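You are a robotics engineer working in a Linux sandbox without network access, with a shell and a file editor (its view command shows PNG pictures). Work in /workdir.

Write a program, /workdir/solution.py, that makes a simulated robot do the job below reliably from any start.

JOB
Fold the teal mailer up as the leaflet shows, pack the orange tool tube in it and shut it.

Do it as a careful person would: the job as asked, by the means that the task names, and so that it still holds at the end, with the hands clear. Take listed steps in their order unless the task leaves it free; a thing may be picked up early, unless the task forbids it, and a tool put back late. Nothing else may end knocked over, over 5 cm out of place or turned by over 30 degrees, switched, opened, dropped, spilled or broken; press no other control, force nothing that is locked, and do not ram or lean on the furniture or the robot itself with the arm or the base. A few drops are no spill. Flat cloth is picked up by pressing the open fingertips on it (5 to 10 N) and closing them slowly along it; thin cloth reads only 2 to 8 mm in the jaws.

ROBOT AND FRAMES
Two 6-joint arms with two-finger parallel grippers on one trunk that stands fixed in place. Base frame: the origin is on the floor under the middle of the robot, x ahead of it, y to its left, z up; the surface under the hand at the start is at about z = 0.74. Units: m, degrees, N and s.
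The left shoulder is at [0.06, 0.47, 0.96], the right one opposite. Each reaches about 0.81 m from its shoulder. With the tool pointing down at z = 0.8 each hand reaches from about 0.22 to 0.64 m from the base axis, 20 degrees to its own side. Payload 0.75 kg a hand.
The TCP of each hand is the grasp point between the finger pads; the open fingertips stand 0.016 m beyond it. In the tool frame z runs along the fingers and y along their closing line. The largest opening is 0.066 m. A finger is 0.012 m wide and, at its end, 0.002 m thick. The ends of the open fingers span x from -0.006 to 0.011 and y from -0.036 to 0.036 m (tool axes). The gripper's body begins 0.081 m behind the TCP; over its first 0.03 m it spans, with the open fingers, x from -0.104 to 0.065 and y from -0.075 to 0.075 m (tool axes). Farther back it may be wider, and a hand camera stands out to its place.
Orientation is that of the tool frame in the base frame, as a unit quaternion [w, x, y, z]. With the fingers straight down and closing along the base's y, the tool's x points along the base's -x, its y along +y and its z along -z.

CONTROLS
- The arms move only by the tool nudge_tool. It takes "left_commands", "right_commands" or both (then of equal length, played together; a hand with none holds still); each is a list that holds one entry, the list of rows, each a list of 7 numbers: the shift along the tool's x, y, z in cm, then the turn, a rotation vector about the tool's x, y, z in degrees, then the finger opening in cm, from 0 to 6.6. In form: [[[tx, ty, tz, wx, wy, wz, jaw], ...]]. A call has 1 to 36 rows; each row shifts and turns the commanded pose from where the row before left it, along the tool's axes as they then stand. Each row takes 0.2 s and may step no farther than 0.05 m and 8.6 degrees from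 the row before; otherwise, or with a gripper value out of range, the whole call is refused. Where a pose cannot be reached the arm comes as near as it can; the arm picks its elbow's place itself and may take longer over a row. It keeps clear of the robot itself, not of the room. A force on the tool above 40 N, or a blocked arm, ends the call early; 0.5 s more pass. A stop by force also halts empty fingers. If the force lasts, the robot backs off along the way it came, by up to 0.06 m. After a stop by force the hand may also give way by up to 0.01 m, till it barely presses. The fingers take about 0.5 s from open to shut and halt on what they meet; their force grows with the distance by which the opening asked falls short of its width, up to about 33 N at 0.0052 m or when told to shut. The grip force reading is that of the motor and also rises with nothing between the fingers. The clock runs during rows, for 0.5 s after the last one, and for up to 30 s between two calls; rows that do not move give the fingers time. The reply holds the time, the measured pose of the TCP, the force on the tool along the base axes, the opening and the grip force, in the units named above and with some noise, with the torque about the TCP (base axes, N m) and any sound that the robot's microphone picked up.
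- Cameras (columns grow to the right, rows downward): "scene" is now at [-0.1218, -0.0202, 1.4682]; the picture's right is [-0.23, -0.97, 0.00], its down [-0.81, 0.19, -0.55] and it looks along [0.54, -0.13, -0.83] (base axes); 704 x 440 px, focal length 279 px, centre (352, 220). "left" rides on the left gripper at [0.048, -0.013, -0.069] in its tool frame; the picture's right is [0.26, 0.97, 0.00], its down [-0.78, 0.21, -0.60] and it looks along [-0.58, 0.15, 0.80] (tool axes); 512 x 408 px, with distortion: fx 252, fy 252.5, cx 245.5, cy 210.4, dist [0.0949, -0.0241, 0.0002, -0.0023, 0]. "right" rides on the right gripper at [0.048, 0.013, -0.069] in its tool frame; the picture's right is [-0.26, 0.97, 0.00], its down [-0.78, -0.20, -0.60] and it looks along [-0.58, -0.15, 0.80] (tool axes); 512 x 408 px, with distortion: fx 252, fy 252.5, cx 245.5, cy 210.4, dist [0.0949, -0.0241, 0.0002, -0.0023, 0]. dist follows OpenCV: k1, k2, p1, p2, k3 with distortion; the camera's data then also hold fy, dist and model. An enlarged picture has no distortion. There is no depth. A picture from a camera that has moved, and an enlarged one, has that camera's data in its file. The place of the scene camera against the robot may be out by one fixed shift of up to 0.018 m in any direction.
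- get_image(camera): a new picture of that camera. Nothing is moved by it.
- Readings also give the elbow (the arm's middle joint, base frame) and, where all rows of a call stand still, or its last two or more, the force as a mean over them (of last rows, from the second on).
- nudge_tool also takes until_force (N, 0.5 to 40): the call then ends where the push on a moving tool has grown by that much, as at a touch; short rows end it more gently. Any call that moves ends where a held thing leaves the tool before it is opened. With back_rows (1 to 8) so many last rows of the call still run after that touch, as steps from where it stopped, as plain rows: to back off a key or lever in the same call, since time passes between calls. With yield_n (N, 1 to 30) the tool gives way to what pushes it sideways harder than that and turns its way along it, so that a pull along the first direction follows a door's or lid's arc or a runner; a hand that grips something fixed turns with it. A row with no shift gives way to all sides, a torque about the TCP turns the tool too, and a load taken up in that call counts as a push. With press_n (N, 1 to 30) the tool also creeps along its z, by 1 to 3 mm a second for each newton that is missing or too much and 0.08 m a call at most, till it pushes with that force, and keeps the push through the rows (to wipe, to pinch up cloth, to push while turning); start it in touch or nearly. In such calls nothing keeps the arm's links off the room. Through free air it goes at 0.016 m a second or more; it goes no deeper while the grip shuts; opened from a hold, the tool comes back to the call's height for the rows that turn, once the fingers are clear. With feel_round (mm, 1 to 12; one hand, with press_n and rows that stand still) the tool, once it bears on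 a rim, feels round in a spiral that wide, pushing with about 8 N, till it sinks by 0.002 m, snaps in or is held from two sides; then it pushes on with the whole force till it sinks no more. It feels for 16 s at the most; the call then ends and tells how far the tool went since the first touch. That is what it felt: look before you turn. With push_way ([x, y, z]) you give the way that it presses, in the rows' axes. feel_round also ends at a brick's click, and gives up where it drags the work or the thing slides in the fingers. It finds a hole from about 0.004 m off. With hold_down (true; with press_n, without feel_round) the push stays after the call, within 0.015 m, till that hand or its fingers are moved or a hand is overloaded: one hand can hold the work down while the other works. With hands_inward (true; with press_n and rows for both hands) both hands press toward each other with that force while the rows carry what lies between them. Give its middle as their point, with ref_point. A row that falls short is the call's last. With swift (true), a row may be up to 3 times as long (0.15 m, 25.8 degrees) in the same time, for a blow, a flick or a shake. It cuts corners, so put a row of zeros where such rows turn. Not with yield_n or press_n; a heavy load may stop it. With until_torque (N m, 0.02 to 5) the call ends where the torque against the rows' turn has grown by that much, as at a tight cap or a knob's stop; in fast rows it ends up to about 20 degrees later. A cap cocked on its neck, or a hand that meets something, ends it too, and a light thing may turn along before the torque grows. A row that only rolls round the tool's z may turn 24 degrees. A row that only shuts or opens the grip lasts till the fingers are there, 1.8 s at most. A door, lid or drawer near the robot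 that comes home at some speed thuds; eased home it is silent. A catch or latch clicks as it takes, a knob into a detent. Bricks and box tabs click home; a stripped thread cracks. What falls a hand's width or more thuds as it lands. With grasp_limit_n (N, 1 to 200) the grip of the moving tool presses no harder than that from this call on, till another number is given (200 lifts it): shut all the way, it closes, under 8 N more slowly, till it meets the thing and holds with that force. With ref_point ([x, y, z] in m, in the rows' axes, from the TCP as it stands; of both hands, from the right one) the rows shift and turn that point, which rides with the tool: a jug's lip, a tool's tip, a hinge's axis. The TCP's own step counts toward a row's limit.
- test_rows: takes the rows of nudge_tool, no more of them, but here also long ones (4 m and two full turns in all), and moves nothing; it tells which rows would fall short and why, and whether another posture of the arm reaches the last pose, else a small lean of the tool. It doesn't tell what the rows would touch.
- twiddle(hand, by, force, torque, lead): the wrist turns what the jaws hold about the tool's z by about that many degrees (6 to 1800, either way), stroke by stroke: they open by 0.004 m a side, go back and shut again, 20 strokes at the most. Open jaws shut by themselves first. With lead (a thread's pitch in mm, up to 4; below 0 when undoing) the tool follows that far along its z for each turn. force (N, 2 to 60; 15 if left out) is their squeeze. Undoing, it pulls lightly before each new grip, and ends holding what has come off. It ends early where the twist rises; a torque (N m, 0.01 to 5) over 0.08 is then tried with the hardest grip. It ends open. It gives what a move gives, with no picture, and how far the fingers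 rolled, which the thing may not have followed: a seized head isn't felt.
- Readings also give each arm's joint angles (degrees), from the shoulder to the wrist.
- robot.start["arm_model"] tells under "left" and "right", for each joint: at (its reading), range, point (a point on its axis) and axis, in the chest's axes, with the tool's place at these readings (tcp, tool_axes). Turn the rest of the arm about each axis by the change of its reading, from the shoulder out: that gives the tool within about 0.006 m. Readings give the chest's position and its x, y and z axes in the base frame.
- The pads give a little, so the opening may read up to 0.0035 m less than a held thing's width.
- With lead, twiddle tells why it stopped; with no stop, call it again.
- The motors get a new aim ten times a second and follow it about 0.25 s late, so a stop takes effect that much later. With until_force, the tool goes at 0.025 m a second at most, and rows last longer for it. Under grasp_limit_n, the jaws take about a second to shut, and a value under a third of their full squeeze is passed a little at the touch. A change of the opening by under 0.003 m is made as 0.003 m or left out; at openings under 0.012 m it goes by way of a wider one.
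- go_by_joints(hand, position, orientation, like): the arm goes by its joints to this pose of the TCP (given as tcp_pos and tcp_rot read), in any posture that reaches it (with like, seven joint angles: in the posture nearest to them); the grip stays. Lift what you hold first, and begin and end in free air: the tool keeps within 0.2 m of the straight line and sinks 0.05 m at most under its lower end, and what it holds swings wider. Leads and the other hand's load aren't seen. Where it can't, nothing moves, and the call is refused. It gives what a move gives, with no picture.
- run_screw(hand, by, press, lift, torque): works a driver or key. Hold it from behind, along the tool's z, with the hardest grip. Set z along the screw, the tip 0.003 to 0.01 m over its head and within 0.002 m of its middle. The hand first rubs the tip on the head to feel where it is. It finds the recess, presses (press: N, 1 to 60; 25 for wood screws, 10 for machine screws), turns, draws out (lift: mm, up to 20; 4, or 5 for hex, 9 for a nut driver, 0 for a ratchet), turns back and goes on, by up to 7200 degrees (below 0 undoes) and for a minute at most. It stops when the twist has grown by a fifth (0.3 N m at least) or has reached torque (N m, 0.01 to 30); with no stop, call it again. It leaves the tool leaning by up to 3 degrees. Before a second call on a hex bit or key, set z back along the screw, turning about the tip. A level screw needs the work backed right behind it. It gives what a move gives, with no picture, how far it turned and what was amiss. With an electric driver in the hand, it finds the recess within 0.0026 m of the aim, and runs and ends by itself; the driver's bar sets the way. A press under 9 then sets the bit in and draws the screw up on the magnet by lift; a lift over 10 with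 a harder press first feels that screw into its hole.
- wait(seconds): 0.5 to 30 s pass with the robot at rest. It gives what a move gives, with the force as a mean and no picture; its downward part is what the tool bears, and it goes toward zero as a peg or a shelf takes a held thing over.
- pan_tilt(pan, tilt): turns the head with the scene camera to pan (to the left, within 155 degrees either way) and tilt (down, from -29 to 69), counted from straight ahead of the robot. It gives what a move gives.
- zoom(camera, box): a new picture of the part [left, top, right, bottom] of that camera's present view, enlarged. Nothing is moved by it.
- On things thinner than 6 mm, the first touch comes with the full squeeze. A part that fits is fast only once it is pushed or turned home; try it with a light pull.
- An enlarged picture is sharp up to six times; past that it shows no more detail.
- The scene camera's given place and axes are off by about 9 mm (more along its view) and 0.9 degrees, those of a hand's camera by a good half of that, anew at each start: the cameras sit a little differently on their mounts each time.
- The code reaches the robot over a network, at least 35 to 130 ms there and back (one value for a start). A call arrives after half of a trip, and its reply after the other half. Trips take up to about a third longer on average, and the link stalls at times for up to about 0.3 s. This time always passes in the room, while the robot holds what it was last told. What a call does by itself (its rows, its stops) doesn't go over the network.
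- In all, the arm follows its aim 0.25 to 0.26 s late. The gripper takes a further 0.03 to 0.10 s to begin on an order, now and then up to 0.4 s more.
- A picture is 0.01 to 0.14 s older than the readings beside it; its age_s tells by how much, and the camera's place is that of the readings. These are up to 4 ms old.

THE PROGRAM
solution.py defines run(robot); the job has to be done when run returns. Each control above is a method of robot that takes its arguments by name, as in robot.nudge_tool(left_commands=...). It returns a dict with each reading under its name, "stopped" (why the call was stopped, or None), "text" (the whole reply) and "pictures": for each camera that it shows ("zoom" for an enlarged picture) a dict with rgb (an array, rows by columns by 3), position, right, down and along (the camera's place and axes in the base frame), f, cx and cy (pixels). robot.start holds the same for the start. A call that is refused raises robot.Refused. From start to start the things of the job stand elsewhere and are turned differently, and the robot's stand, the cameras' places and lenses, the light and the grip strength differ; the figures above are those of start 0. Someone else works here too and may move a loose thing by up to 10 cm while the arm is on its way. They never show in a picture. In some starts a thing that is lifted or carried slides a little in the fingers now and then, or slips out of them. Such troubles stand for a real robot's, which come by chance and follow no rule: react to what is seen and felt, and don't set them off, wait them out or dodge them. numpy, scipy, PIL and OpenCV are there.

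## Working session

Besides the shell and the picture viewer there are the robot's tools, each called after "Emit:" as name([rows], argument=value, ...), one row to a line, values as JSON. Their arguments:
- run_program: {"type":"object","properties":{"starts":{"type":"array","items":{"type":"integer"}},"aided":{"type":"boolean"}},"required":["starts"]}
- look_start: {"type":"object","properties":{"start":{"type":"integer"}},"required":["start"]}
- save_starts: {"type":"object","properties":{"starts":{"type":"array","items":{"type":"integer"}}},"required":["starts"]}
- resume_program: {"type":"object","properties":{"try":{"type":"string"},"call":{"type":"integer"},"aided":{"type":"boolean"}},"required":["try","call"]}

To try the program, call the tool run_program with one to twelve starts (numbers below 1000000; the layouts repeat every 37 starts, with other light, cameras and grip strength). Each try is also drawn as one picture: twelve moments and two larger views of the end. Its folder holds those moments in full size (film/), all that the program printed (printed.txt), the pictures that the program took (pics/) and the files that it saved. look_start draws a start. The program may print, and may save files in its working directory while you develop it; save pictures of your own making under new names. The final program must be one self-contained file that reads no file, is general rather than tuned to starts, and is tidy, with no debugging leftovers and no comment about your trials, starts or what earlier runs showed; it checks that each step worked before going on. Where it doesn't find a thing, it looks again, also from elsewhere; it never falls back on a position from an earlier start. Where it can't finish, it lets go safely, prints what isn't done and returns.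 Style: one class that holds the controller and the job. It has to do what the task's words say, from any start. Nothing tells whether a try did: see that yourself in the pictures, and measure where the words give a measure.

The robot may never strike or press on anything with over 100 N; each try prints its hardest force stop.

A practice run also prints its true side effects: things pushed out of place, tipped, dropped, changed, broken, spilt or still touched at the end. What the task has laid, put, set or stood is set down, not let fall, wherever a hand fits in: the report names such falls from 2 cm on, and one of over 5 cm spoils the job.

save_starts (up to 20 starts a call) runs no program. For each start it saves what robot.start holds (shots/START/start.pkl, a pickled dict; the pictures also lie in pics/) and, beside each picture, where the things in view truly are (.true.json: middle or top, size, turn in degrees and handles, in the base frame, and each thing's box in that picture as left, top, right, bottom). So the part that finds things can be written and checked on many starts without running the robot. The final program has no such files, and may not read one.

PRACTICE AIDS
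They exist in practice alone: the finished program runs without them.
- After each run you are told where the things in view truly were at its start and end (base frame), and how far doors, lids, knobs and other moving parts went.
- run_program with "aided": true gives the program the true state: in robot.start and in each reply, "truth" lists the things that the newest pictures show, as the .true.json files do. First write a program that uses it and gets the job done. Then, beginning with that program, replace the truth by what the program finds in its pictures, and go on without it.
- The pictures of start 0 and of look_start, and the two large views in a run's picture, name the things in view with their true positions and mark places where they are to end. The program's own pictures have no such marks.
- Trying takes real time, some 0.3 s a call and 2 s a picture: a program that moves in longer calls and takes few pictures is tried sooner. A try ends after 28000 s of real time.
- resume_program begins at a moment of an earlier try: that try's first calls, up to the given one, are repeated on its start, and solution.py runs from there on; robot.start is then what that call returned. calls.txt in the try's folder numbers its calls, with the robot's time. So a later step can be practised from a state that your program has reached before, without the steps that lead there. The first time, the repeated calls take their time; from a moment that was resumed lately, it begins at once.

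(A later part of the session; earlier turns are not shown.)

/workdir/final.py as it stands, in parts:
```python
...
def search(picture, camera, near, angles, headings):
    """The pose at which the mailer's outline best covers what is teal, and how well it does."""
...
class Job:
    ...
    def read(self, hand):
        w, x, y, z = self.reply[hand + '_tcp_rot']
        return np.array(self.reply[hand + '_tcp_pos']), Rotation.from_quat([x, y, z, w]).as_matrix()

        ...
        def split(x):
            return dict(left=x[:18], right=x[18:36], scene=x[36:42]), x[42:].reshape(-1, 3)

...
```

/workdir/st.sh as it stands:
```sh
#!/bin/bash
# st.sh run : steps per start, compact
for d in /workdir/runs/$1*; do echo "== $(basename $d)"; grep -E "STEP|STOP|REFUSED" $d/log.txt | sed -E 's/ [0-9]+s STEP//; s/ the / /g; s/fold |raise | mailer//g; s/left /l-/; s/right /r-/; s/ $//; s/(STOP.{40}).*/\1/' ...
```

Emit:
run_program(starts=[39,40,50,53], aided=true)

```text
start 39: the program ran to its end; ended at 1217 s after 795 calls; force stops 0; side effects: none; picture: runs/078_start39/film.png
truly, at the start (base frame, m): teal mailer middle [0.255, -0.02, 0.742], turned -112.0 degrees; orange tool tube middle [0.431, 0.122, 0.755], turned 177.0 degrees; teal mailer inside top [0.258, -0.022, 0.743], turned -112.0 degrees; teal mailer right back ear middle [0.288, -0.157, 0.741], turned to 0.0 degrees (shut 90.0, open 0.0); teal mailer right lid wing middle [0.371, -0.176, 0.741], turned to 0.0 degrees (shut 90.0, open 0.0); teal mailer back wall middle [0.332, -0.051, 0.742], turned to 0.0 degrees (shut 90.0, open 0.0); teal mailer left inner wall middle [0.321, 0.146, 0.742], turned to 0.0 degrees (shut 90.0, open 0.0); teal mailer lid middle [0.407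, -0.081, 0.742], turned to -0.0 degrees (shut 90.0, open 0.0); teal mailer left wall top middle [0.31, 0.119, 0.742], turned to -0.0 degrees (shut 90.0, open 0.0); teal mailer left outer wall middle [0.299, 0.091, 0.742], turned to -0.0 degrees (shut 90.0, open 0.0); teal mailer right outer wall middle [0.21, -0.132, 0.742], turned to -0.0 degrees (shut 90.0, open 0.0); teal mailer right wall top middle [0.199, -0.159, 0.742], turned to -0.0 degrees (shut 90.0, open 0.0); teal mailer left back ear middle [0.373, 0.056, 0.742], turned to 0.0 degrees (shut 90.0, open 0.0); teal mailer left front ear middle [0.221, 0.117, 0.742], turned to -0.0 degrees (shut 90.0, open 0.0); teal mailer right inner wall middle [0.188, -0.187, 0.742], turned to -0.0 degrees (shut 90.0, open 0.0); teal mailer tuck flap middle [0.48, -0.11, 0.742], turned to -0.0 degrees (shut 90.0, open 0.0)
truly, at the end (base frame, m): teal mailer middle [0.394, 0.018, 0.741], turned -87.0 degrees; teal mailer inside top [0.398, 0.019, 0.743], turned -87.0 degrees; teal mailer left wall top middle [0.389, 0.109, 0.794], turned to 93.0 degrees (shut 90.0, open 0.0); teal mailer left back ear middle [0.421, 0.11, 0.766], turned to 89.5 degrees (shut 90.0, open 0.0); teal mailer left outer wall middle [0.389, 0.112, 0.768], turned to 89.5 degrees (shut 90.0, open 0.0); teal mailer left inner wall middle [0.389, 0.105, 0.768], turned to 86.2 degrees (shut 90.0, open 0.0); teal mailer left lid wing middle [0.39, 0.098, 0.773], turned to 98.2 degrees (shut 90.0, open 0.0); teal mailer left front ear middle [0.357, 0.107, 0.767], turned to 89.5 degrees (shut 90.0, open 0.0); teal mailer right wall top middle [0.398, -0.072, 0.794], turned to 93.3 degrees (shut 90.0, open 0.0); leaflet middle [0.675, -0.082,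 0.873], turned -84.0 degrees; teal mailer right back ear middle [0.429, -0.07, 0.766], turned to 89.5 degrees (shut 90.0, open 0.0); teal mailer right outer wall middle [0.398, -0.075, 0.768], turned to 89.5 degrees (shut 90.0, open 0.0); teal mailer right inner wall middle [0.398, -0.068, 0.768], turned to 85.9 degrees (shut 90.0, open 0.0); teal mailer right lid wing middle [0.398, -0.061, 0.773], turned to 98.2 degrees (shut 90.0, open 0.0); yellow hose plug middle [0.374, -0.439, 0.747], turned 0.0 degrees; teal mailer right front ear middle [0.366, -0.073, 0.767], turned to 89.5 degrees (shut 90.0, open 0.0)
truly, parts that move: teal mailer right back ear turns from 90 (shut) to 0 (open) degrees: 0 at the start, -48.5 to 172 on the way, 89.5 at the end; teal mailer right lid wing turns from 90 (shut) to 0 (open) degrees: 0 at the start, -1.6 to 172 on the way, 98.2 at the end; teal mailer back wall turns from 90 (shut) to 0 (open) degrees: 0 at the start, 0 to 154.2 on the way, 91.2 at the end; teal mailer left inner wall turns from 90 (shut) to 0 (open) degrees: 0 at the start, -1.5 to 110.3 on the way, 86.2 at the end; teal mailer lid turns from 90 (shut) to 0 (open) degrees: -0 at the start, -7 to 91.1 on the way, 91.1 at the end; teal mailer left wall top turns from 90 (shut) to 0 (open) degrees: -0 at the start, -0.2 to 98.8 on the way, 93 at the end; teal mailer left outer wall turns from 90 (shut) to 0 (open) degrees: -0 at the start, -0 to 90.5 on the way, 89.5 at the end; teal mailer right outer wall turns from 90 (shut) to 0 (open) degrees: -0 at the start, -0 to 90.5 on the way, 89.5 at the end
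While trying to raise the back wall: the back wall is not in the jaws
While trying to raise the back wall: the mailer is not to be seen
While trying to pack the tube: the tube may have been moved
FINISHED 1216.7
{'put the tube aside': 2, 'slide the mailer': 4, 'raise the back wall': 3, 'pack the tube': 2}

start 40: the program ran to its end; ended at 1107 s after 731 calls; force stops 0; side effects: none; picture: runs/078_start40/film.png
truly, at the start (base frame, m): teal mailer middle [0.289, 0.02, 0.742], turned -70.0 degrees; orange tool tube middle [0.508, 0.075, 0.756], turned -139.0 degrees; teal mailer inside top [0.293, 0.022, 0.743], turned -70.0 degrees; teal mailer left lid wing middle [0.41, 0.172, 0.742], turned to 0.0 degrees (shut 90.0, open 0.0); teal mailer left back ear middle [0.327, 0.156, 0.742], turned to 0.0 degrees (shut 90.0, open 0.0); teal mailer right wall top middle [0.341, -0.121, 0.742], turned to -0.0 degrees (shut 90.0, open 0.0); teal mailer right inner wall middle [0.351, -0.148, 0.742], turned to -0.0 degrees (shut 90.0, open 0.0); teal mailer right outer wall middle [0.331, -0.092, 0.742], turned to 0.0 degrees (shut 90.0, open 0.0); teal mailer right front ear middle [0.252, -0.116, 0.741], turned to 0.0 degrees (shut 90.0, open 0.0); teal mailer left wall top middle [0.238, 0.161, 0.742], turned to -0.0 degrees (shut 90.0, open 0.0); teal mailer right back ear middle [0.406, -0.059, 0.742], turned to 0.0 degrees (shut 90.0, open 0.0); teal mailer left outer wall middle [0.248, 0.133, 0.742], turned to -0.0 degrees (shut 90.0, open 0.0); teal mailer left inner wall middle [0.228, 0.188, 0.742], turned to -0.0 degrees (shut 90.0, open 0.0); teal mailer lid middle [0.444, 0.077, 0.741], turned to -0.0 degrees (shut 90.0,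 open 0.0); teal mailer back wall middle [0.368, 0.049, 0.742], turned to -0.0 degrees (shut 90.0, open 0.0); teal mailer tuck flap middle [0.517, 0.103, 0.741], turned to 0.0 degrees (shut 90.0, open 0.0)
truly, at the end (base frame, m): teal mailer middle [0.386, -0.011, 0.741], turned -89.0 degrees; teal mailer inside top [0.39, -0.011, 0.743], turned -89.0 degrees; teal mailer right wall top middle [0.387, -0.101, 0.795], turned to 88.5 degrees (shut 90.0, open 0.0); pin block middle [0.428, 0.535, 0.752], turned -90.0 degrees; teal mailer right back ear middle [0.418, -0.101, 0.766], turned to 89.5 degrees (shut 90.0, open 0.0); teal mailer left wall top middle [0.385, 0.079, 0.794], turned to 92.8 degrees (shut 90.0, open 0.0); teal mailer right outer wall middle [0.387, -0.105, 0.768], turned to 89.5 degrees (shut 90.0, open 0.0); teal mailer right lid wing middle [0.387, -0.091, 0.773], turned to 98.0 degrees (shut 90.0, open 0.0); teal mailer right inner wall middle [0.387, -0.098, 0.769], turned to 90.7 degrees (shut 90.0, open 0.0); teal mailer left back ear middle [0.417, 0.079, 0.766], turned to 89.5 degrees (shut 90.0, open 0.0); teal mailer left outer wall middle [0.385, 0.082, 0.768], turned to 89.5 degrees (shut 90.0, open 0.0); teal mailer right front ear middle [0.355, -0.102, 0.767], turned to 89.5 degrees (shut 90.0, open 0.0); teal mailer left inner wall middle [0.385, 0.075, 0.768], turned to 86.4 degrees (shut 90.0, open 0.0); teal mailer left lid wing middle [0.386, 0.068, 0.773], turned to 98.3 degrees (shut 90.0, open 0.0); leaflet middle [0.745, -0.141, 0.873], turned -89.0 degrees; teal mailer left front ear middle [0.353, 0.079, 0.767], turned to 89.5 degrees (shut 90.0, open 0.0)
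truly, parts that move: teal mailer left lid wing turns from 90 (shut) to 0 (open) degrees: 0 at the start, -6 to 172 on the way, 98.3 at the end; teal mailer left back ear turns from 90 (shut) to 0 (open) degrees: 0 at the start, -37.4 to 172 on the way, 89.5 at the end; teal mailer right wall top turns from 90 (shut) to 0 (open) degrees: -0 at the start, -0.3 to 99.3 on the way, 88.5 at the end; teal mailer right inner wall turns from 90 (shut) to 0 (open) degrees: -0 at the start, -0.1 to 111.4 on the way, 90.7 at the end; teal mailer right outer wall turns from 90 (shut) to 0 (open) degrees: 0 at the start, 0 to 90.5 on the way, 89.5 at the end; teal mailer right front ear turns from 90 (shut) to 0 (open) degrees: 0 at the start, -62.9 to 172 on the way, 89.5 at the end; teal mailer left wall top turns from 90 (shut) to 0 (open) degrees: -0 at the start, -0.4 to 98.7 on the way, 92.8 at the end; teal mailer right back ear turns from 90 (shut) to 0 (open) degrees: 0 at the start, -37.5 to 172 on the way, 89.5 at the end
While trying to raise the back wall: the mailer is not to be seen
FINISHED 1106.9
{'slide the mailer': 5, 'raise the back wall': 2}

start 50: the program ran to its end; ended at 1032 s after 686 calls; force stops 0; side effects: none; picture: runs/078_start50/film.png
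truly, at the start (base frame, m): teal mailer middle [0.259, 0.133, 0.742], turned -53.0 degrees; orange tool tube middle [0.494, 0.275, 0.756], turned -32.0 degrees; teal mailer inside top [0.262, 0.136, 0.743], turned -53.0 degrees; teal mailer right outer wall middle [0.332, 0.038, 0.742], turned to 0.0 degrees (shut 90.0, open 0.0); teal mailer right front ear middle [0.264, -0.008, 0.742], turned to 0.0 degrees (shut 90.0, open 0.0); teal mailer right wall top middle [0.35, 0.014, 0.742], turned to -0.0 degrees (shut 90.0, open 0.0); teal mailer right inner wall middle [0.368, -0.009, 0.742], turned to -0.0 degrees (shut 90.0, open 0.0); teal mailer front wall middle [0.193, 0.083, 0.742], turned to 0.0 degrees (shut 90.0, open 0.0); teal mailer right back ear middle [0.393, 0.092, 0.742], turned to 0.0 degrees (shut 90.0, open 0.0); teal mailer back wall middle [0.325, 0.184, 0.742], turned to 0.0 degrees (shut 90.0, open 0.0); teal mailer right lid wing middle [0.452, 0.154, 0.742], turned to 0.0 degrees (shut 90.0, open 0.0); teal mailer left outer wall middle [0.186, 0.228, 0.742], turned to -0.0 degrees (shut 90.0, open 0.0); teal mailer lid middle [0.389, 0.233, 0.742], turned to 0.0 degrees (shut 90.0, open 0.0); teal mailer left back ear middle [0.254, 0.274, 0.742], turned to -0.0 degrees (shut 90.0, open 0.0); teal mailer left lid wing middle [0.329, 0.314, 0.742], turned to -0.0 degrees (shut 90.0, open 0.0); pin block middle [0.378, 0.685, 0.752], turned -90.0 degrees
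truly, at the end (base frame, m): teal mailer middle [0.391, 0.031, 0.741], turned -89.0 degrees; teal mailer inside top [0.395, 0.032, 0.743], turned -89.0 degrees; teal mailer left wall top middle [0.389, 0.122, 0.794], turned to 92.2 degrees (shut 90.0, open 0.0); teal mailer left back ear middle [0.421, 0.122, 0.766], turned to 89.5 degrees (shut 90.0, open 0.0); teal mailer left outer wall middle [0.389, 0.125, 0.768], turned to 89.5 degrees (shut 90.0, open 0.0); teal mailer left inner wall middle [0.389, 0.118, 0.768], turned to 87.1 degrees (shut 90.0, open 0.0); teal mailer left lid wing middle [0.39, 0.111, 0.773], turned to 98.4 degrees (shut 90.0, open 0.0); teal mailer left front ear middle [0.357, 0.121, 0.767], turned to 89.5 degrees (shut 90.0, open 0.0); yellow hose plug middle [0.374, -0.339, 0.747], turned 0.0 degrees; teal mailer lid middle [0.391, 0.031, 0.792], turned to 91.4 degrees (shut 90.0, open 0.0); blue hose plug middle [0.329, -0.344, 0.747], turned 0.0 degrees; teal mailer right wall top middle [0.392, -0.059, 0.794], turned to 93.0 degrees (shut 90.0, open 0.0); teal mailer back wall middle [0.447, 0.032, 0.768], turned to 90.9 degrees (shut 90.0, open 0.0); teal mailer right back ear middle [0.423, -0.058, 0.766], turned to 89.5 degrees (shut 90.0, open 0.0); teal mailer right outer wall middle [0.392, -0.062, 0.768], turned to 89.5 degrees (shut 90.0, open 0.0); red hose plug middle [0.284, -0.319, 0.747], turned 0.0 degrees
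truly, parts that move: teal mailer right outer wall turns from 90 (shut) to 0 (open) degrees: 0 at the start, -0.1 to 90.5 on the way, 89.5 at the end; teal mailer right front ear turns from 90 (shut) to 0 (open) degrees: 0 at the start, -72.6 to 172 on the way, 89.5 at the end; teal mailer right wall top turns from 90 (shut) to 0 (open) degrees: -0 at the start, -0.3 to 99.3 on the way, 93 at the end; teal mailer right inner wall turns from 90 (shut) to 0 (open) degrees: -0 at the start, -0.4 to 109.5 on the way, 86.2 at the end; teal mailer front wall turns from 90 (shut) to 0 (open) degrees: 0 at the start, 0 to 160.9 on the way, 89.3 at the end; teal mailer right back ear turns from 90 (shut) to 0 (open) degrees: 0 at the start, -45 to 172 on the way, 89.5 at the end; teal mailer back wall turns from 90 (shut) to 0 (open) degrees: 0 at the start, 0 to 152.4 on the way, 90.9 at the end; teal mailer right lid wing turns from 90 (shut) to 0 (open) degrees: 0 at the start, -2.5 to 172 on the way, 98.2 at the end
FINISHED 1031.6
{'slide the mailer': 4}

start 53: the program ran to its end; ended at 968 s after 651 calls; force stops 0; side effects: none; picture: runs/078_start53/film.png
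truly, at the start (base frame, m): teal mailer middle [0.241, -0.035, 0.742], turned -66.0 degrees; orange tool tube middle [0.45, 0.14, 0.755], turned -14.0 degrees; teal mailer inside top [0.245, -0.033, 0.743], turned -66.0 degrees; teal mailer left lid wing middle [0.352, 0.125, 0.742], turned to 0.0 degrees (shut 90.0, open 0.0); teal mailer left back ear middle [0.27, 0.103, 0.742], turned to 0.0 degrees (shut 90.0, open 0.0); teal mailer right outer wall middle [0.29, -0.145, 0.742], turned to -0.0 degrees (shut 90.0, open 0.0); teal mailer tuck flap middle [0.463, 0.063, 0.742], turned to -0.1 degrees (shut 90.0, open 0.0); teal mailer right wall top middle [0.302, -0.172, 0.742], turned to -0.0 degrees (shut 90.0, open 0.0); teal mailer lid middle [0.392, 0.031, 0.742], turned to 0.0 degrees (shut 90.0, open 0.0); teal mailer right front ear middle [0.213, -0.172, 0.742], turned to -0.0 degrees (shut 90.0, open 0.0); teal mailer right inner wall middle [0.313, -0.199, 0.742], turned to -0.0 degrees (shut 90.0, open 0.0); teal mailer right back ear middle [0.362, -0.107, 0.742], turned to -0.0 degrees (shut 90.0, open 0.0); teal mailer front wall middle [0.166, -0.068, 0.742], turned to 0.0 degrees (shut 90.0, open 0.0); teal mailer back wall middle [0.318, -0.001, 0.742], turned to 0.0 degrees (shut 90.0, open 0.0); teal mailer left outer wall middle [0.193, 0.075, 0.742], turned to 0.0 degrees (shut 90.0, open 0.0); teal mailer right lid wing middle [0.434, -0.061, 0.742], turned to -0.0 degrees (shut 90.0, open 0.0)
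truly, at the end (base frame, m): teal mailer middle [0.4, 0.021, 0.741], turned -88.0 degrees; teal mailer inside top [0.404, 0.022, 0.743], turned -88.0 degrees; teal mailer left wall top middle [0.396, 0.112, 0.794], turned to 93.3 degrees (shut 90.0, open 0.0); teal mailer left back ear middle [0.428, 0.113, 0.766], turned to 89.5 degrees (shut 90.0, open 0.0); teal mailer left outer wall middle [0.396, 0.115, 0.768], turned to 89.5 degrees (shut 90.0, open 0.0); teal mailer left inner wall middle [0.396, 0.108, 0.768], turned to 85.9 degrees (shut 90.0, open 0.0); teal mailer left lid wing middle [0.397, 0.101, 0.773], turned to 98.3 degrees (shut 90.0, open 0.0); teal mailer right wall top middle [0.403, -0.069, 0.794], turned to 93.0 degrees (shut 90.0, open 0.0); teal mailer left front ear middle [0.364, 0.11, 0.767], turned to 89.5 degrees (shut 90.0, open 0.0); leaflet middle [0.699, -0.107, 0.873], turned -87.0 degrees; teal mailer right back ear middle [0.434, -0.067, 0.766], turned to 89.5 degrees (shut 90.0, open 0.0); teal mailer right outer wall middle [0.403, -0.072, 0.768], turned to 89.5 degrees (shut 90.0, open 0.0); yellow hose plug middle [0.374, -0.439, 0.747], turned 0.0 degrees; teal mailer right inner wall middle [0.403, -0.065, 0.768], turned to 86.2 degrees (shut 90.0, open 0.0); teal mailer right lid wing middle [0.403, -0.058, 0.773], turned to 97.6 degrees (shut 90.0, open 0.0); teal mailer right front ear middle [0.371, -0.07, 0.767], turned to 89.5 degrees (shut 90.0, open 0.0)
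truly, parts that move: teal mailer left lid wing turns from 90 (shut) to 0 (open) degrees: 0 at the start, -4.2 to 172 on the way, 98.3 at the end; teal mailer left back ear turns from 90 (shut) to 0 (open) degrees: 0 at the start, -42.5 to 172 on the way, 89.5 at the end; teal mailer right outer wall turns from 90 (shut) to 0 (open) degrees: -0 at the start, -0.1 to 90.5 on the way, 89.5 at the end; teal mailer tuck flap turns from 90 (shut) to 0 (open) degrees: -0.1 at the start, -0.1 to 117.3 on the way, 88.1 at the end; teal mailer right wall top turns from 90 (shut) to 0 (open) degrees: -0 at the start, -0.3 to 99.4 on the way, 93 at the end; teal mailer lid turns from 90 (shut) to 0 (open) degrees: 0 at the start, -7.1 to 91.5 on the way, 91.4 at the end; teal mailer right front ear turns from 90 (shut) to 0 (open) degrees: -0 at the start, -43.7 to 172 on the way, 89.5 at the end; teal mailer right inner wall turns from 90 (shut) to 0 (open) degrees: -0 at the start, -0.3 to 115.7 on the way, 86.2 at the end
FINISHED 968.4
{'slide the mailer': 3}
```

```bash
cd /workdir; bash st.sh 078; for s in 39 40; do echo == $s; awk '/STEP raise the front/{exit} /STEP raise the back/{p=1} p' runs/078_start$s/log.txt | grep -v tube | cut -c1-135 | grep -vE 'pressed|pry|pried'; done
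```

```text
== 078_start39
#21 put tube aside;#36 slide;#52 measure arms;#89 back wall;#128 back wall;#199 slide;#217 back wall;#271 slide;#287 front wall;#351 slide;#367 l-back ear;#395 ease front wall for l-front ear;#414 l-front ear;#442 r-back ear;#470 r-front ear;#498 bring back wall upr-for l-side;#517 l-side;#580 r-side;#643 l-wing;#670 r-wing;#697 pack tube;#705 put tube aside;#720 pack tube;#741 shut lid;
== 078_start40
#20 put tube aside;#35 slide;#51 measure arms;#88 back wall;#156 slide;#172 back wall;#224 slide;#240 front wall;#304 slide;#320 l-back ear;#348 ease front wall for l-front ear;#367 l-front ear;#395 r-back ear;#423 r-front ear;#451 bring back wall upr-for l-side;#470 slide;#486 l-side;#543 r-side;#600 l-wing;#627 r-wing;#654 pack tube;#675 shut lid;
== 078_start50
#21 put tube aside;#36 slide;#54 measure arms;#91 back wall;#169 slide;#185 front wall;#252 slide;#273 l-back ear;#301 ease front wall for l-front ear;#320 l-front ear;#348 r-back ear;#376 r-front ear;#404 bring back wall upr-for l-side;#423 slide;#439 l-side;#496 r-side;#554 l-wing;#581 r-wing;#608 pack tube;#629 shut lid;
== 078_start53
#21 put tube aside;#36 slide;#52 measure arms;#89 back wall;#175 slide;#191 front wall;#261 slide;#277 l-back ear;#305 l-front ear;#333 r-back ear;#361 r-front ear;#389 bring back wall upr-for l-side;#408 l-side;#465 r-side;#522 l-wing;#549 r-wing;#576 pack tube;#597 shut lid;
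== 39
#89 145s STEP raise the back wall 
#92 159s look 283 -1 -0 sh0.90 n158 M[ 2 -3  1] 0 t0 |
#96 163s look 283 -1 -0 sh0.88 n180 M[ 2 -3 -1] 0 t0 |
#106 181s look 282 -4 -2 sh0.89 n210 M[ 2 -3 -1] -0 t0 | lbe=8
#110 191s under 96.8 90.8 4.3 | lbe=6 | M[ 2 -3  0] -0 t0 rerr[-2 -5  1]
#112 195s up 86.6 87.2 26.1 | lbe=6 | M[ 2 -3  0] -0 t0 rerr[-2 -5  1]
#115 198s in 99.0 75.5 7.4 | lbe=6 | M[ 2 -3  0] -0 t0 rerr[-2 -5  1]
#120 205s arc 78.1 75.7 39.4 | lbe=6 | M[ 2 -3  0] -0 t0 rerr[-2 -5  1]
#122 206s grip 78.3 75.1 39.7 0.0 | lbe=6 | M[ 2 -3  0] -0 t0 rerr[-2 -5  1]
#127 217s look 282 -5 -2 sh0.89 n240 M[ 3 -3 -1] 0 t0 | lbe=7
#128 217s STEP raise the back wall 
#131 225s look 282 -5 -2 sh0.89 n180 M[ 3 -3 -1] 0 t0 | lbe=7
#135 229s look 282 -5 -2 sh0.89 n202 M[ 2 -3 -1] 0 t0 | lbe=7
#145 247s look 281 -8 -3 sh0.90 n201 M[ 2 -3 -1] -1 t0 | lbe=20
#149 257s under 98.3 93.3 1.8 | lbe=34 | M[ 3 -4  0] -1 t0 lerr[ 4  4 -1] rerr[-1 -4  1]
#151 260s up 91.7 94.6 20.4 | bw=29 lbe=29 | M[ 3 -4  1] -1 t0 lerr[ 6  6 -5] rerr[-2 -4  1]
#154 264s in 101.6 81.4 4.2 | bw=13 lbe=28 | M[ 3 -4  0] -1 t0 lerr[ 3  5 -2] rerr[-2 -4  1]
#161 272s arc 77.2 74.2 40.5 | bw=63 lbe=21 | M[ 1 -3  1] 0 t0 rerr[-3 -4  1]
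#163 274s grip 73.6 74.4 41.4 2.7 | bw=64 lbe=15 | M[ 0 -3  0] 0 t0 lerr[-4 -1  3] rerr[-3 -4  1]
#165 277s dragged 78.5 65.8 40.5 3.0 | bw=63 lbe=16 | M[ 2 -9  0] -2 t0 lerr[-5 -3  2] rerr[-9  3  1]
#170 286s alone 49.3 73.8 44.5 | bw=93 lbe=9 | M[-5 -2  1] -3 t0 lerr[-13  -3   1]
#171 290s saved
#171 290s tipped 22.1 76.9 32.4 2.7 lerr[-4  0  0]
#172 290s look 360 5 -7 sh0.69 n177 M[ 2 -4 -1] -0 t0 | bw=127(134) l=6(-1) t=5(-0) lbe=19(0) rbe=-5(-0) rw=-9(0)
#176 298s both 29.1 -10.6 35.0 | bw=138 lbe=-3 rbe=-4 | M[ 2 -4  0] -0 t0 lerr[-6 -1 -2] rerr[4 1 4]
#178 301s look 353 9 -11 sh0.86 n280 M[ 3 -3 -1] -0 t0 | bw=141 l=-4 lbe=19(-15) lw=-4 rbe=-13
#179 301s deep 141.6 26.7 -10.8 32.5 5.4 | bw=143 lbe=-15 lw=-3 l=-6 rbe=-14 | M[ 3 -3  0] -0 t0 rerr[-2  2  5]
#181 302s look 353 9 -11 sh0.86 n277 M[ 4 -3 -1] -0 t0 | bw=142 l=-5 lbe=19(-17) rbe=-15
#182 302s deep 142.2 26.3 -10.8 32.2 5.4 | bw=143 lbe=-17 lw=-3 l=-6 rbe=-15 | M[ 4 -3  0] -0 t0 rerr[-3  2  5]
#184 304s look 353 9 -11 sh0.85 n277 M[ 4 -3 -1] -0 t0 | bw=143 l=-6 lbe=19(-18) rbe=-16
#185 304s deep 143.1 25.7 -10.8 31.9 5.7 | bw=144 lbe=-18 lw=-3 l=-7 rbe=-16 | M[ 4 -3  0] -0 t0 rerr[-3  2  5]
#187 307s handed 23.2 -8.7 29.1 | bw=148 lbe=-27 rbe=-26 | M[ 2 -5  0] -0 t0 rerr[ 2 -1  3]
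#190 312s look 351 8 -11 sh0.48 n179 M[ 3 -3 -1] -0 t0 | bw=143(153) lbe=19(-44) rbe=-23(-44)
#192 312s look 351 8 -11 sh0.49 n178 M[ 3 -3  0] -0 t0 | bw=139(154) l=-6(-1) lbe=19(-49) rbe=-20(-48)
#195 318s look 353 3 -10 sh0.26 n76 M[-18  -2  -1] -1 t0 | bw=109? l=-18(0) lbe=-17? rbe=-8(-23) rw=5(0)
#197 318s look 410 -38 -57 sh0.09 n25 M[-76 -41   0] 46 t0 | bw=109? l=-7(0) lbe=19? lo=-5? lw=-6(-1) rbe=-5(-23) ro=4(0)
#198 318s look 331 8 -11 sh0.92 n217 M[ 3 -4 -1] 0 t0 | bw=91? lbe=-24? rbe=-24
#199 318s STEP slide the mailer 
#203 333s look 332 8 -11 sh0.93 n278 M[ 3 -4 -1] 0 t0 | bw=91? lbe=-24 rbe=-24
#208 340s look 292 2 -4 sh0.93 n237 M[ 3 -3  0] -0 t0 | bw=88 lbe=-23 rbe=-24
#210 342s look 286 1 -1 sh0.92 n230 M[ 2 -3  1] 0 t0 | bw=88 lbe=-23 rbe=-24
#212 344s look 283 0 -0 sh0.92 n232 M[ 2 -3  1] 0 t0 | bw=88? lbe=-23 rbe=-24
#216 350s look 283 0 -0 sh0.92 n242 M[ 2 -3  0] 0 t0 | bw=88? lbe=-23 rbe=-24
#217 350s STEP raise the back wall 
#220 358s look 283 0 -0 sh0.91 n182 M[ 2 -3  0] 0 t0 | bw=88 lbe=-23 rbe=-24
#224 363s look 284 2 -0 sh0.92 n206 M[ 2 -4 -1] 0 t0 | bw=88 lbe=-23 rbe=-24
#228 374s in 82.7 76.0 35.6 | bw=88 lbe=-23 rbe=-23 | M[ 2 -4  0] 0 t0
#232 378s arc 77.9 75.1 38.9 | bw=75 lbe=-17 rbe=-22 | M[ 2 -4  1] 0 t0
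#234 380s grip 75.0 74.4 40.1 2.4 | bw=65 lbe=-5 rbe=-12 | M[ 4 -5  0] 1 t0 lerr[-3 -1  1]
#236 383s dragged 85.6 69.3 39.7 2.7 | bw=65 rbe=-12 | M[12 -8  0] -1 t0 rerr[-8  4  0]
#241 392s alone 52.0 76.7 43.0 | bw=99 lbe=-11 l=-3 rbe=-17 | M[ 7 -3  1] 1 t0 lerr[-10   0  -1]
#242 396s saved
#242 396s tipped 26.7 79.2 30.1 3.2
#243 396s look 365 12 -1 sh0.64 n194 M[ 2 -4  0] -0 t0 | bw=135(136) l=-9(-1) lbe=-23(-11) rbe=-17 rw=-5(0)
#247 404s both 24.9 -10.7 32.8 | bw=143 lbe=-15 lw=-4 l=-7 rbe=-18 | M[ 1 -4  0] -1 t0 lerr[-4  2 -5]
#249 407s look 360 14 -3 sh0.88 n282 M[ 3 -4 -1] -1 t0 | bw=144 l=-6 lbe=-24 lw=-7 rbe=-25
#250 407s deep 144.5 24.6 -10.3 31.4 6.2 | bw=145 lbe=-24 lw=-6 l=-7 rbe=-25 | M[ 3 -4  0] -1 t0 rerr[-2  1  4]
#252 409s handed 20.5 -9.9 28.9 | bw=149 lbe=-32 rbe=-32 | M[ 0 -3  0] -2 t0
#255 415s look 356 14 -5 sh0.65 n241 M[ 3 -4 -1] -0 t0 | bw=148 l=-6(-1) lbe=-36 lw=-7(-1) rbe=-37
#258 417s look 356 14 -5 sh0.93 n342 M[ 3 -4 -1] -0 t0 | bw=149 lbe=-37 rbe=-38
#261 420s look 356 14 -5 sh0.92 n341 M[ 3 -4 -1] -0 t0 | bw=149 lbe=-38 rbe=-38
#264 422s look 356 14 -5 sh0.92 n344 M[ 3 -4 -1] -0 t0 | bw=149 lbe=-38 rbe=-38
#269 430s look 349 14 -4 sh0.93 n304 M[ 2 -4 -1] 0 t0 | bw=91? lbe=-19? rbe=-24
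#270 430s look 349 14 -4 sh0.94 n305 M[ 2 -4 -1] 0 t0 | bw=91? lbe=-19? rbe=-24
#271 430s STEP slide the mailer 
#275 442s look 349 14 -4 sh0.93 n299 M[ 2 -4 -1] 0 t0 | bw=91? lbe=-19 rbe=-24
#280 450s look 413 1 -1 sh0.93 n299 M[ 1 -4  1] -0 t0 | bw=89 lbe=-19 rbe=-24
#282 451s look 420 0 -0 sh0.93 n294 M[ 1 -4  1] 0 t0 | bw=89 lbe=-18 rbe=-24
#286 457s look 421 0 0 sh0.93 n308 M[ 1 -4  1] -0 t0 | bw=89? lbe=-19 rbe=-25
== 40
#88 143s STEP raise the back wall 
#91 157s look 346 -11 0 sh0.92 n206 M[-1 -1  1] -0 t0 |
#95 161s look 346 -11 0 sh0.92 n228 M[-1 -1  0] -0 t0 |
#105 178s look 345 -15 -1 sh0.91 n251 M[-1 -1 -1] -1 t0 | lbe=15
#109 188s under 96.6 94.9 1.6 | lbe=34 | M[-1 -1  0] -1 t0 lerr[ 2  6 -1] rerr[-2 -4  1]
#111 191s up 93.1 95.8 19.5 | bw=28 lbe=23 | M[-1 -2  1] -1 t0 lerr[ 7  7 -6] rerr[-2 -4  1]
#114 195s in 100.0 82.1 3.1 | bw=12 lbe=27 | M[-1 -2  0] -1 t0 lerr[ 2  6 -3] rerr[-2 -4  1]
#121 203s arc 76.2 73.7 40.7 | bw=64 lbe=17 | M[-3 -1  1] 0 t0 lerr[-3 -2  2] rerr[-4 -3  1]
#123 205s grip 73.4 73.5 41.7 2.6 | bw=64 lbe=17 | M[-3 -1  0] 0 t0 lerr[-5 -2  3] rerr[-4 -3  1]
#125 207s dragged 76.8 66.6 41.7 2.6 | bw=64 lbe=17 | M[-1 -7  0] -1 t0 lerr[-4 -3  3] rerr[-7  3  1]
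#130 215s alone 50.5 73.5 45.9 | bw=90 lbe=11 | M[-7  0  1] -1 t0 lerr[-12  -4   2]
#131 219s saved
#131 219s tipped 22.6 75.0 35.4 2.5 lerr[-3 -2  3]
#132 219s look 365 -6 -2 sh0.76 n205 M[-1 -1 -1] -1 t0 | bw=128(130) lbe=15(0)
#136 227s both 28.3 -11.7 36.4 | bw=137 l=-4 | M[-1 -1  0] -1 t0 lerr[-8 -2 -1] rerr[3 2 5]
#138 230s look 362 -4 -4 sh0.84 n260 M[-1 -1 -1] 0 t0 | bw=141 l=-5 lbe=15(-13) rbe=-11
#139 230s deep 141.1 25.2 -11.2 34.2 5.2 | bw=142 lbe=-13 lw=-4 l=-6 rbe=-12 | M[-1 -1  0] 0 t0 rerr[0 2 7]
#141 231s look 361 -4 -4 sh0.83 n261 M[-1 -2 -1] -1 t0 | bw=142 l=-6 lbe=15(-14) rbe=-13
#142 231s deep 142.0 24.7 -10.9 33.7 5.3 | bw=142 lbe=-15 lw=-4 l=-6 rbe=-13 | M[-1 -2  0] -1 t0 rerr[-1  2  6]
#144 234s look 361 -3 -4 sh0.84 n260 M[-1 -2 -1] -1 t0 | bw=143 l=-7 lbe=15(-18) lw=-4 rbe=-17
#145 234s deep 143.9 23.6 -11.1 32.6 5.8 | bw=144 lbe=-18 lw=-4 l=-8 rbe=-17 | M[-1 -2  0] -1 t0 rerr[-2  2  5]
#147 236s handed 21.1 -10.4 30.3 | bw=148 lbe=-26 rbe=-26 | M[-3 -2  0] -1 t0 rerr[0 0 4]
#150 242s look 360 -4 -5 sh0.54 n190 M[-2 -1 -1] -0 t0 | bw=149 l=-7(-1) lbe=15(-36) lw=-4(-1) rbe=-35
#152 242s look 360 -4 -5 sh0.54 n188 M[-2 -1 -1] -0 t0 | bw=150 l=-7(-1) lbe=15(-37) lw=-4(-1) rbe=-37
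#155 248s look 338 -6 -6 sh0.92 n205 M[-1 -1 -1] -0 t0 | bw=89 lbe=-17? rbe=-17
#156 248s STEP slide the mailer 
#160 259s look 338 -6 -6 sh0.92 n258 M[-2 -1  0] -0 t0 | bw=89? lbe=-17(-15) rbe=-17
#165 265s look 346 -8 -2 sh0.93 n281 M[-2 -1  0] -0 t0 | bw=89 lbe=-16 rbe=-18(-16)
#167 266s look 346 -10 0 sh0.93 n280 M[-2 -1  0] -0 t0 | bw=88 lbe=-16 rbe=-18(-16)
#171 272s look 346 -10 0 sh0.94 n290 M[-2 -1  1] -0 t0 | bw=88? lbe=-16 rbe=-18(-16)
#172 272s STEP raise the back wall 
#175 280s look 346 -10 0 sh0.94 n249 M[-2 -1  1] -0 t0 | bw=89 lbe=-16 rbe=-18(-16)
#179 285s look 346 -9 0 sh0.93 n257 M[-2 -1  0] -0 t0 | bw=89 lbe=-16 rbe=-18(-16)
#183 296s in 81.6 75.8 35.8 | bw=88 lbe=-15 rbe=-16 | M[-2 -1  0] -0 t0
#185 297s arc 78.2 76.3 38.6 | bw=73 lbe=-12 rbe=-16 | M[-2 -1  0] -0 t0
#187 298s grip 74.9 74.7 40.4 2.4 | bw=64 lbe=-3 rbe=-11 | M[-1 -2  0] -0 t0 lerr[-3 -1  2]
#189 301s dragged 81.6 70.4 40.3 2.4 | bw=65 lbe=-3 rbe=-12 | M[ 6 -6  0] -0 t0 lerr[-3 -2  2] rerr[-5  3  1]
#194 309s alone 52.9 76.3 44.1 | bw=92 lbe=-10 rbe=-12 | M[-3  0  1] -0 t0 lerr[-10  -1   0]
#195 313s saved
#195 313s tipped 25.3 77.4 33.4 2.5
#196 313s look 365 -4 -1 sh0.73 n215 M[-1 -1 -1] -0 t0 | bw=130 t=12(-0) lbe=-10 rbe=-12 rw=-16(0)
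#200 321s both 28.2 -9.9 33.1 | bw=140 lbe=-11 lw=-3 l=-6 rbe=-13 | M[-2 -2  0] -0 t0 lerr[-5  0 -3]
#202 323s look 362 -2 -2 sh0.66 n211 M[-1 -2 -1] -1 t0 | bw=144 l=-6 t=12(-0) lbe=-10(-21) lw=-7 rbe=-22
#203 323s deep 144.5 26.0 -9.5 30.4 6.2 | bw=145 lbe=-22 lw=-6 l=-7 rbe=-22 | M[-1 -2  0] -1 t0
#205 326s handed 21.2 -10.0 28.4 | bw=148 lbe=-28 rbe=-28 | M[-5  0  0] -2 t0
#208 332s look 358 -1 -4 sh0.62 n224 M[-1 -2  0] 0 t0 | bw=147 l=-6(-1) t=12(-0) lbe=-29 lw=-7(-1) rbe=-30
#211 334s look 358 -1 -4 sh0.86 n313 M[-1 -2 -1] 0 t0 | bw=148 lbe=-31 rbe=-31
#214 336s look 358 -1 -4 sh0.86 n316 M[-1 -2 -1] 0 t0 | bw=147 lbe=-30 rbe=-31
#217 338s look 358 -1 -4 sh0.86 n316 M[-1 -2 -1] 0 t0 | bw=147 lbe=-30 rbe=-31
#222 346s look 350 -1 -5 sh0.92 n284 M[-2 -1  0] -0 t0 | bw=90 lbe=-16? rbe=-18
#223 346s look 350 -1 -5 sh0.92 n285 M[-2 -1  0] -0 t0 | bw=89 lbe=-16? rbe=-18
#224 346s STEP slide the mailer 
#228 358s look 350 -1 -5 sh0.92 n278 M[-2 -1  0] -0 t0 | bw=89? lbe=-16 rbe=-18
#233 366s look 415 -10 -1 sh0.93 n285 M[-2 -2  1] -0 t0 | bw=86 lbe=-16(-14) rbe=-18(-17)
#235 367s look 421 -11 -0 sh0.93 n287 M[-3 -2  1] 0 t0 | bw=86 lbe=-16 rbe=-18(-17)
#239 372s look 421 -10 0 sh0.94 n296 M[-3 -2  1] -0 t0 | bw=86? lbe=-16(-14) rbe=-18(-17)
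```

```bash
cd /workdir && cat > ws.py <<'E'
import glob,re,sys
for f in sorted(sum((glob.glob(f'runs/{r}*/log.txt') for r in sys.argv[1:]),[])):
    L=open(f).read().split('\n'); cur=None
    for i,l in enumerate(L):
        if 'STEP' in l:
            if cur and cur[1]:
                prev=[x for x in L[:i] if ' look ' in x][-1]
                k=cur[0]; m=re.search(k+r'=(-?\d+)(\((-?\d+)\))?',prev)
                print(f[5:16],k,' '.join(cur[1]),'->',m and (m[3] or m[1]),'@',prev.split()[3],prev.split()[5])
            cur=['bw' if 'back' in l else 'fw',[]] if 'raise the' in l else None
        elif cur and (t:=re.search(r' (both|deep|handed|pressed) (\S+)',l)):
            m=re.search(cur[0]+r'=(-?\d+)',l); cur[1].append({'both':'b','deep':'d','handed':'h','pressed':''}[t[1]]+(m[1] if m else '?')+(f'({float(t[2]):.0f})' if t[1] in('deep','pressed') else ''))
E
python3 ws.py 077 078
```

```text
077_start46 bw b140 d143(143) d143(143) h145 147(16) 148(17) 149(17) 149(17) -> 89 @ 344 -11
077_start46 fw b139 d146(144) h148 150(11) 150(12) 151(13) 151(14) 152(14) -> 89 @ 453 12
078_start39 bw b138 d143(142) d143(142) d144(143) h148 -> 91 @ 331 -11
078_start39 bw b143 d145(144) h149 150(11) 150(11) 150(10) 150(10) -> 91 @ 349 -4
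078_start39 fw b139 d145(146) h149 155(11) 157(7) -> 91 @ 443 7
078_start40 bw b137 d142(141) d142(142) d144(144) h148 -> 89 @ 338 -6
078_start40 bw b140 d145(144) h148 148(11) 148(12) 148(12) 148(13) -> 89 @ 350 -5
078_start40 fw b139 d146(146) h150 157(11) 158(7) -> 92 @ 444 7
078_start50 bw b138 d142(143) d143(143) h146 150(16) 151(14) 152(11) -> 91 @ 345 -9
078_start50 fw b135 d143(142) d145(144) h150 160(16) 161(12) -> 94 @ 431 3
078_start53 bw b136 d141(141) d142(142) d144(143) h146 148(20) 150(20) 150(20) 152(18) -> 90 @ 335 -10
078_start53 fw b129 d145(145) h147 150(11) 151(10) 152(9) 152(7) -> 89 @ 455 10
```

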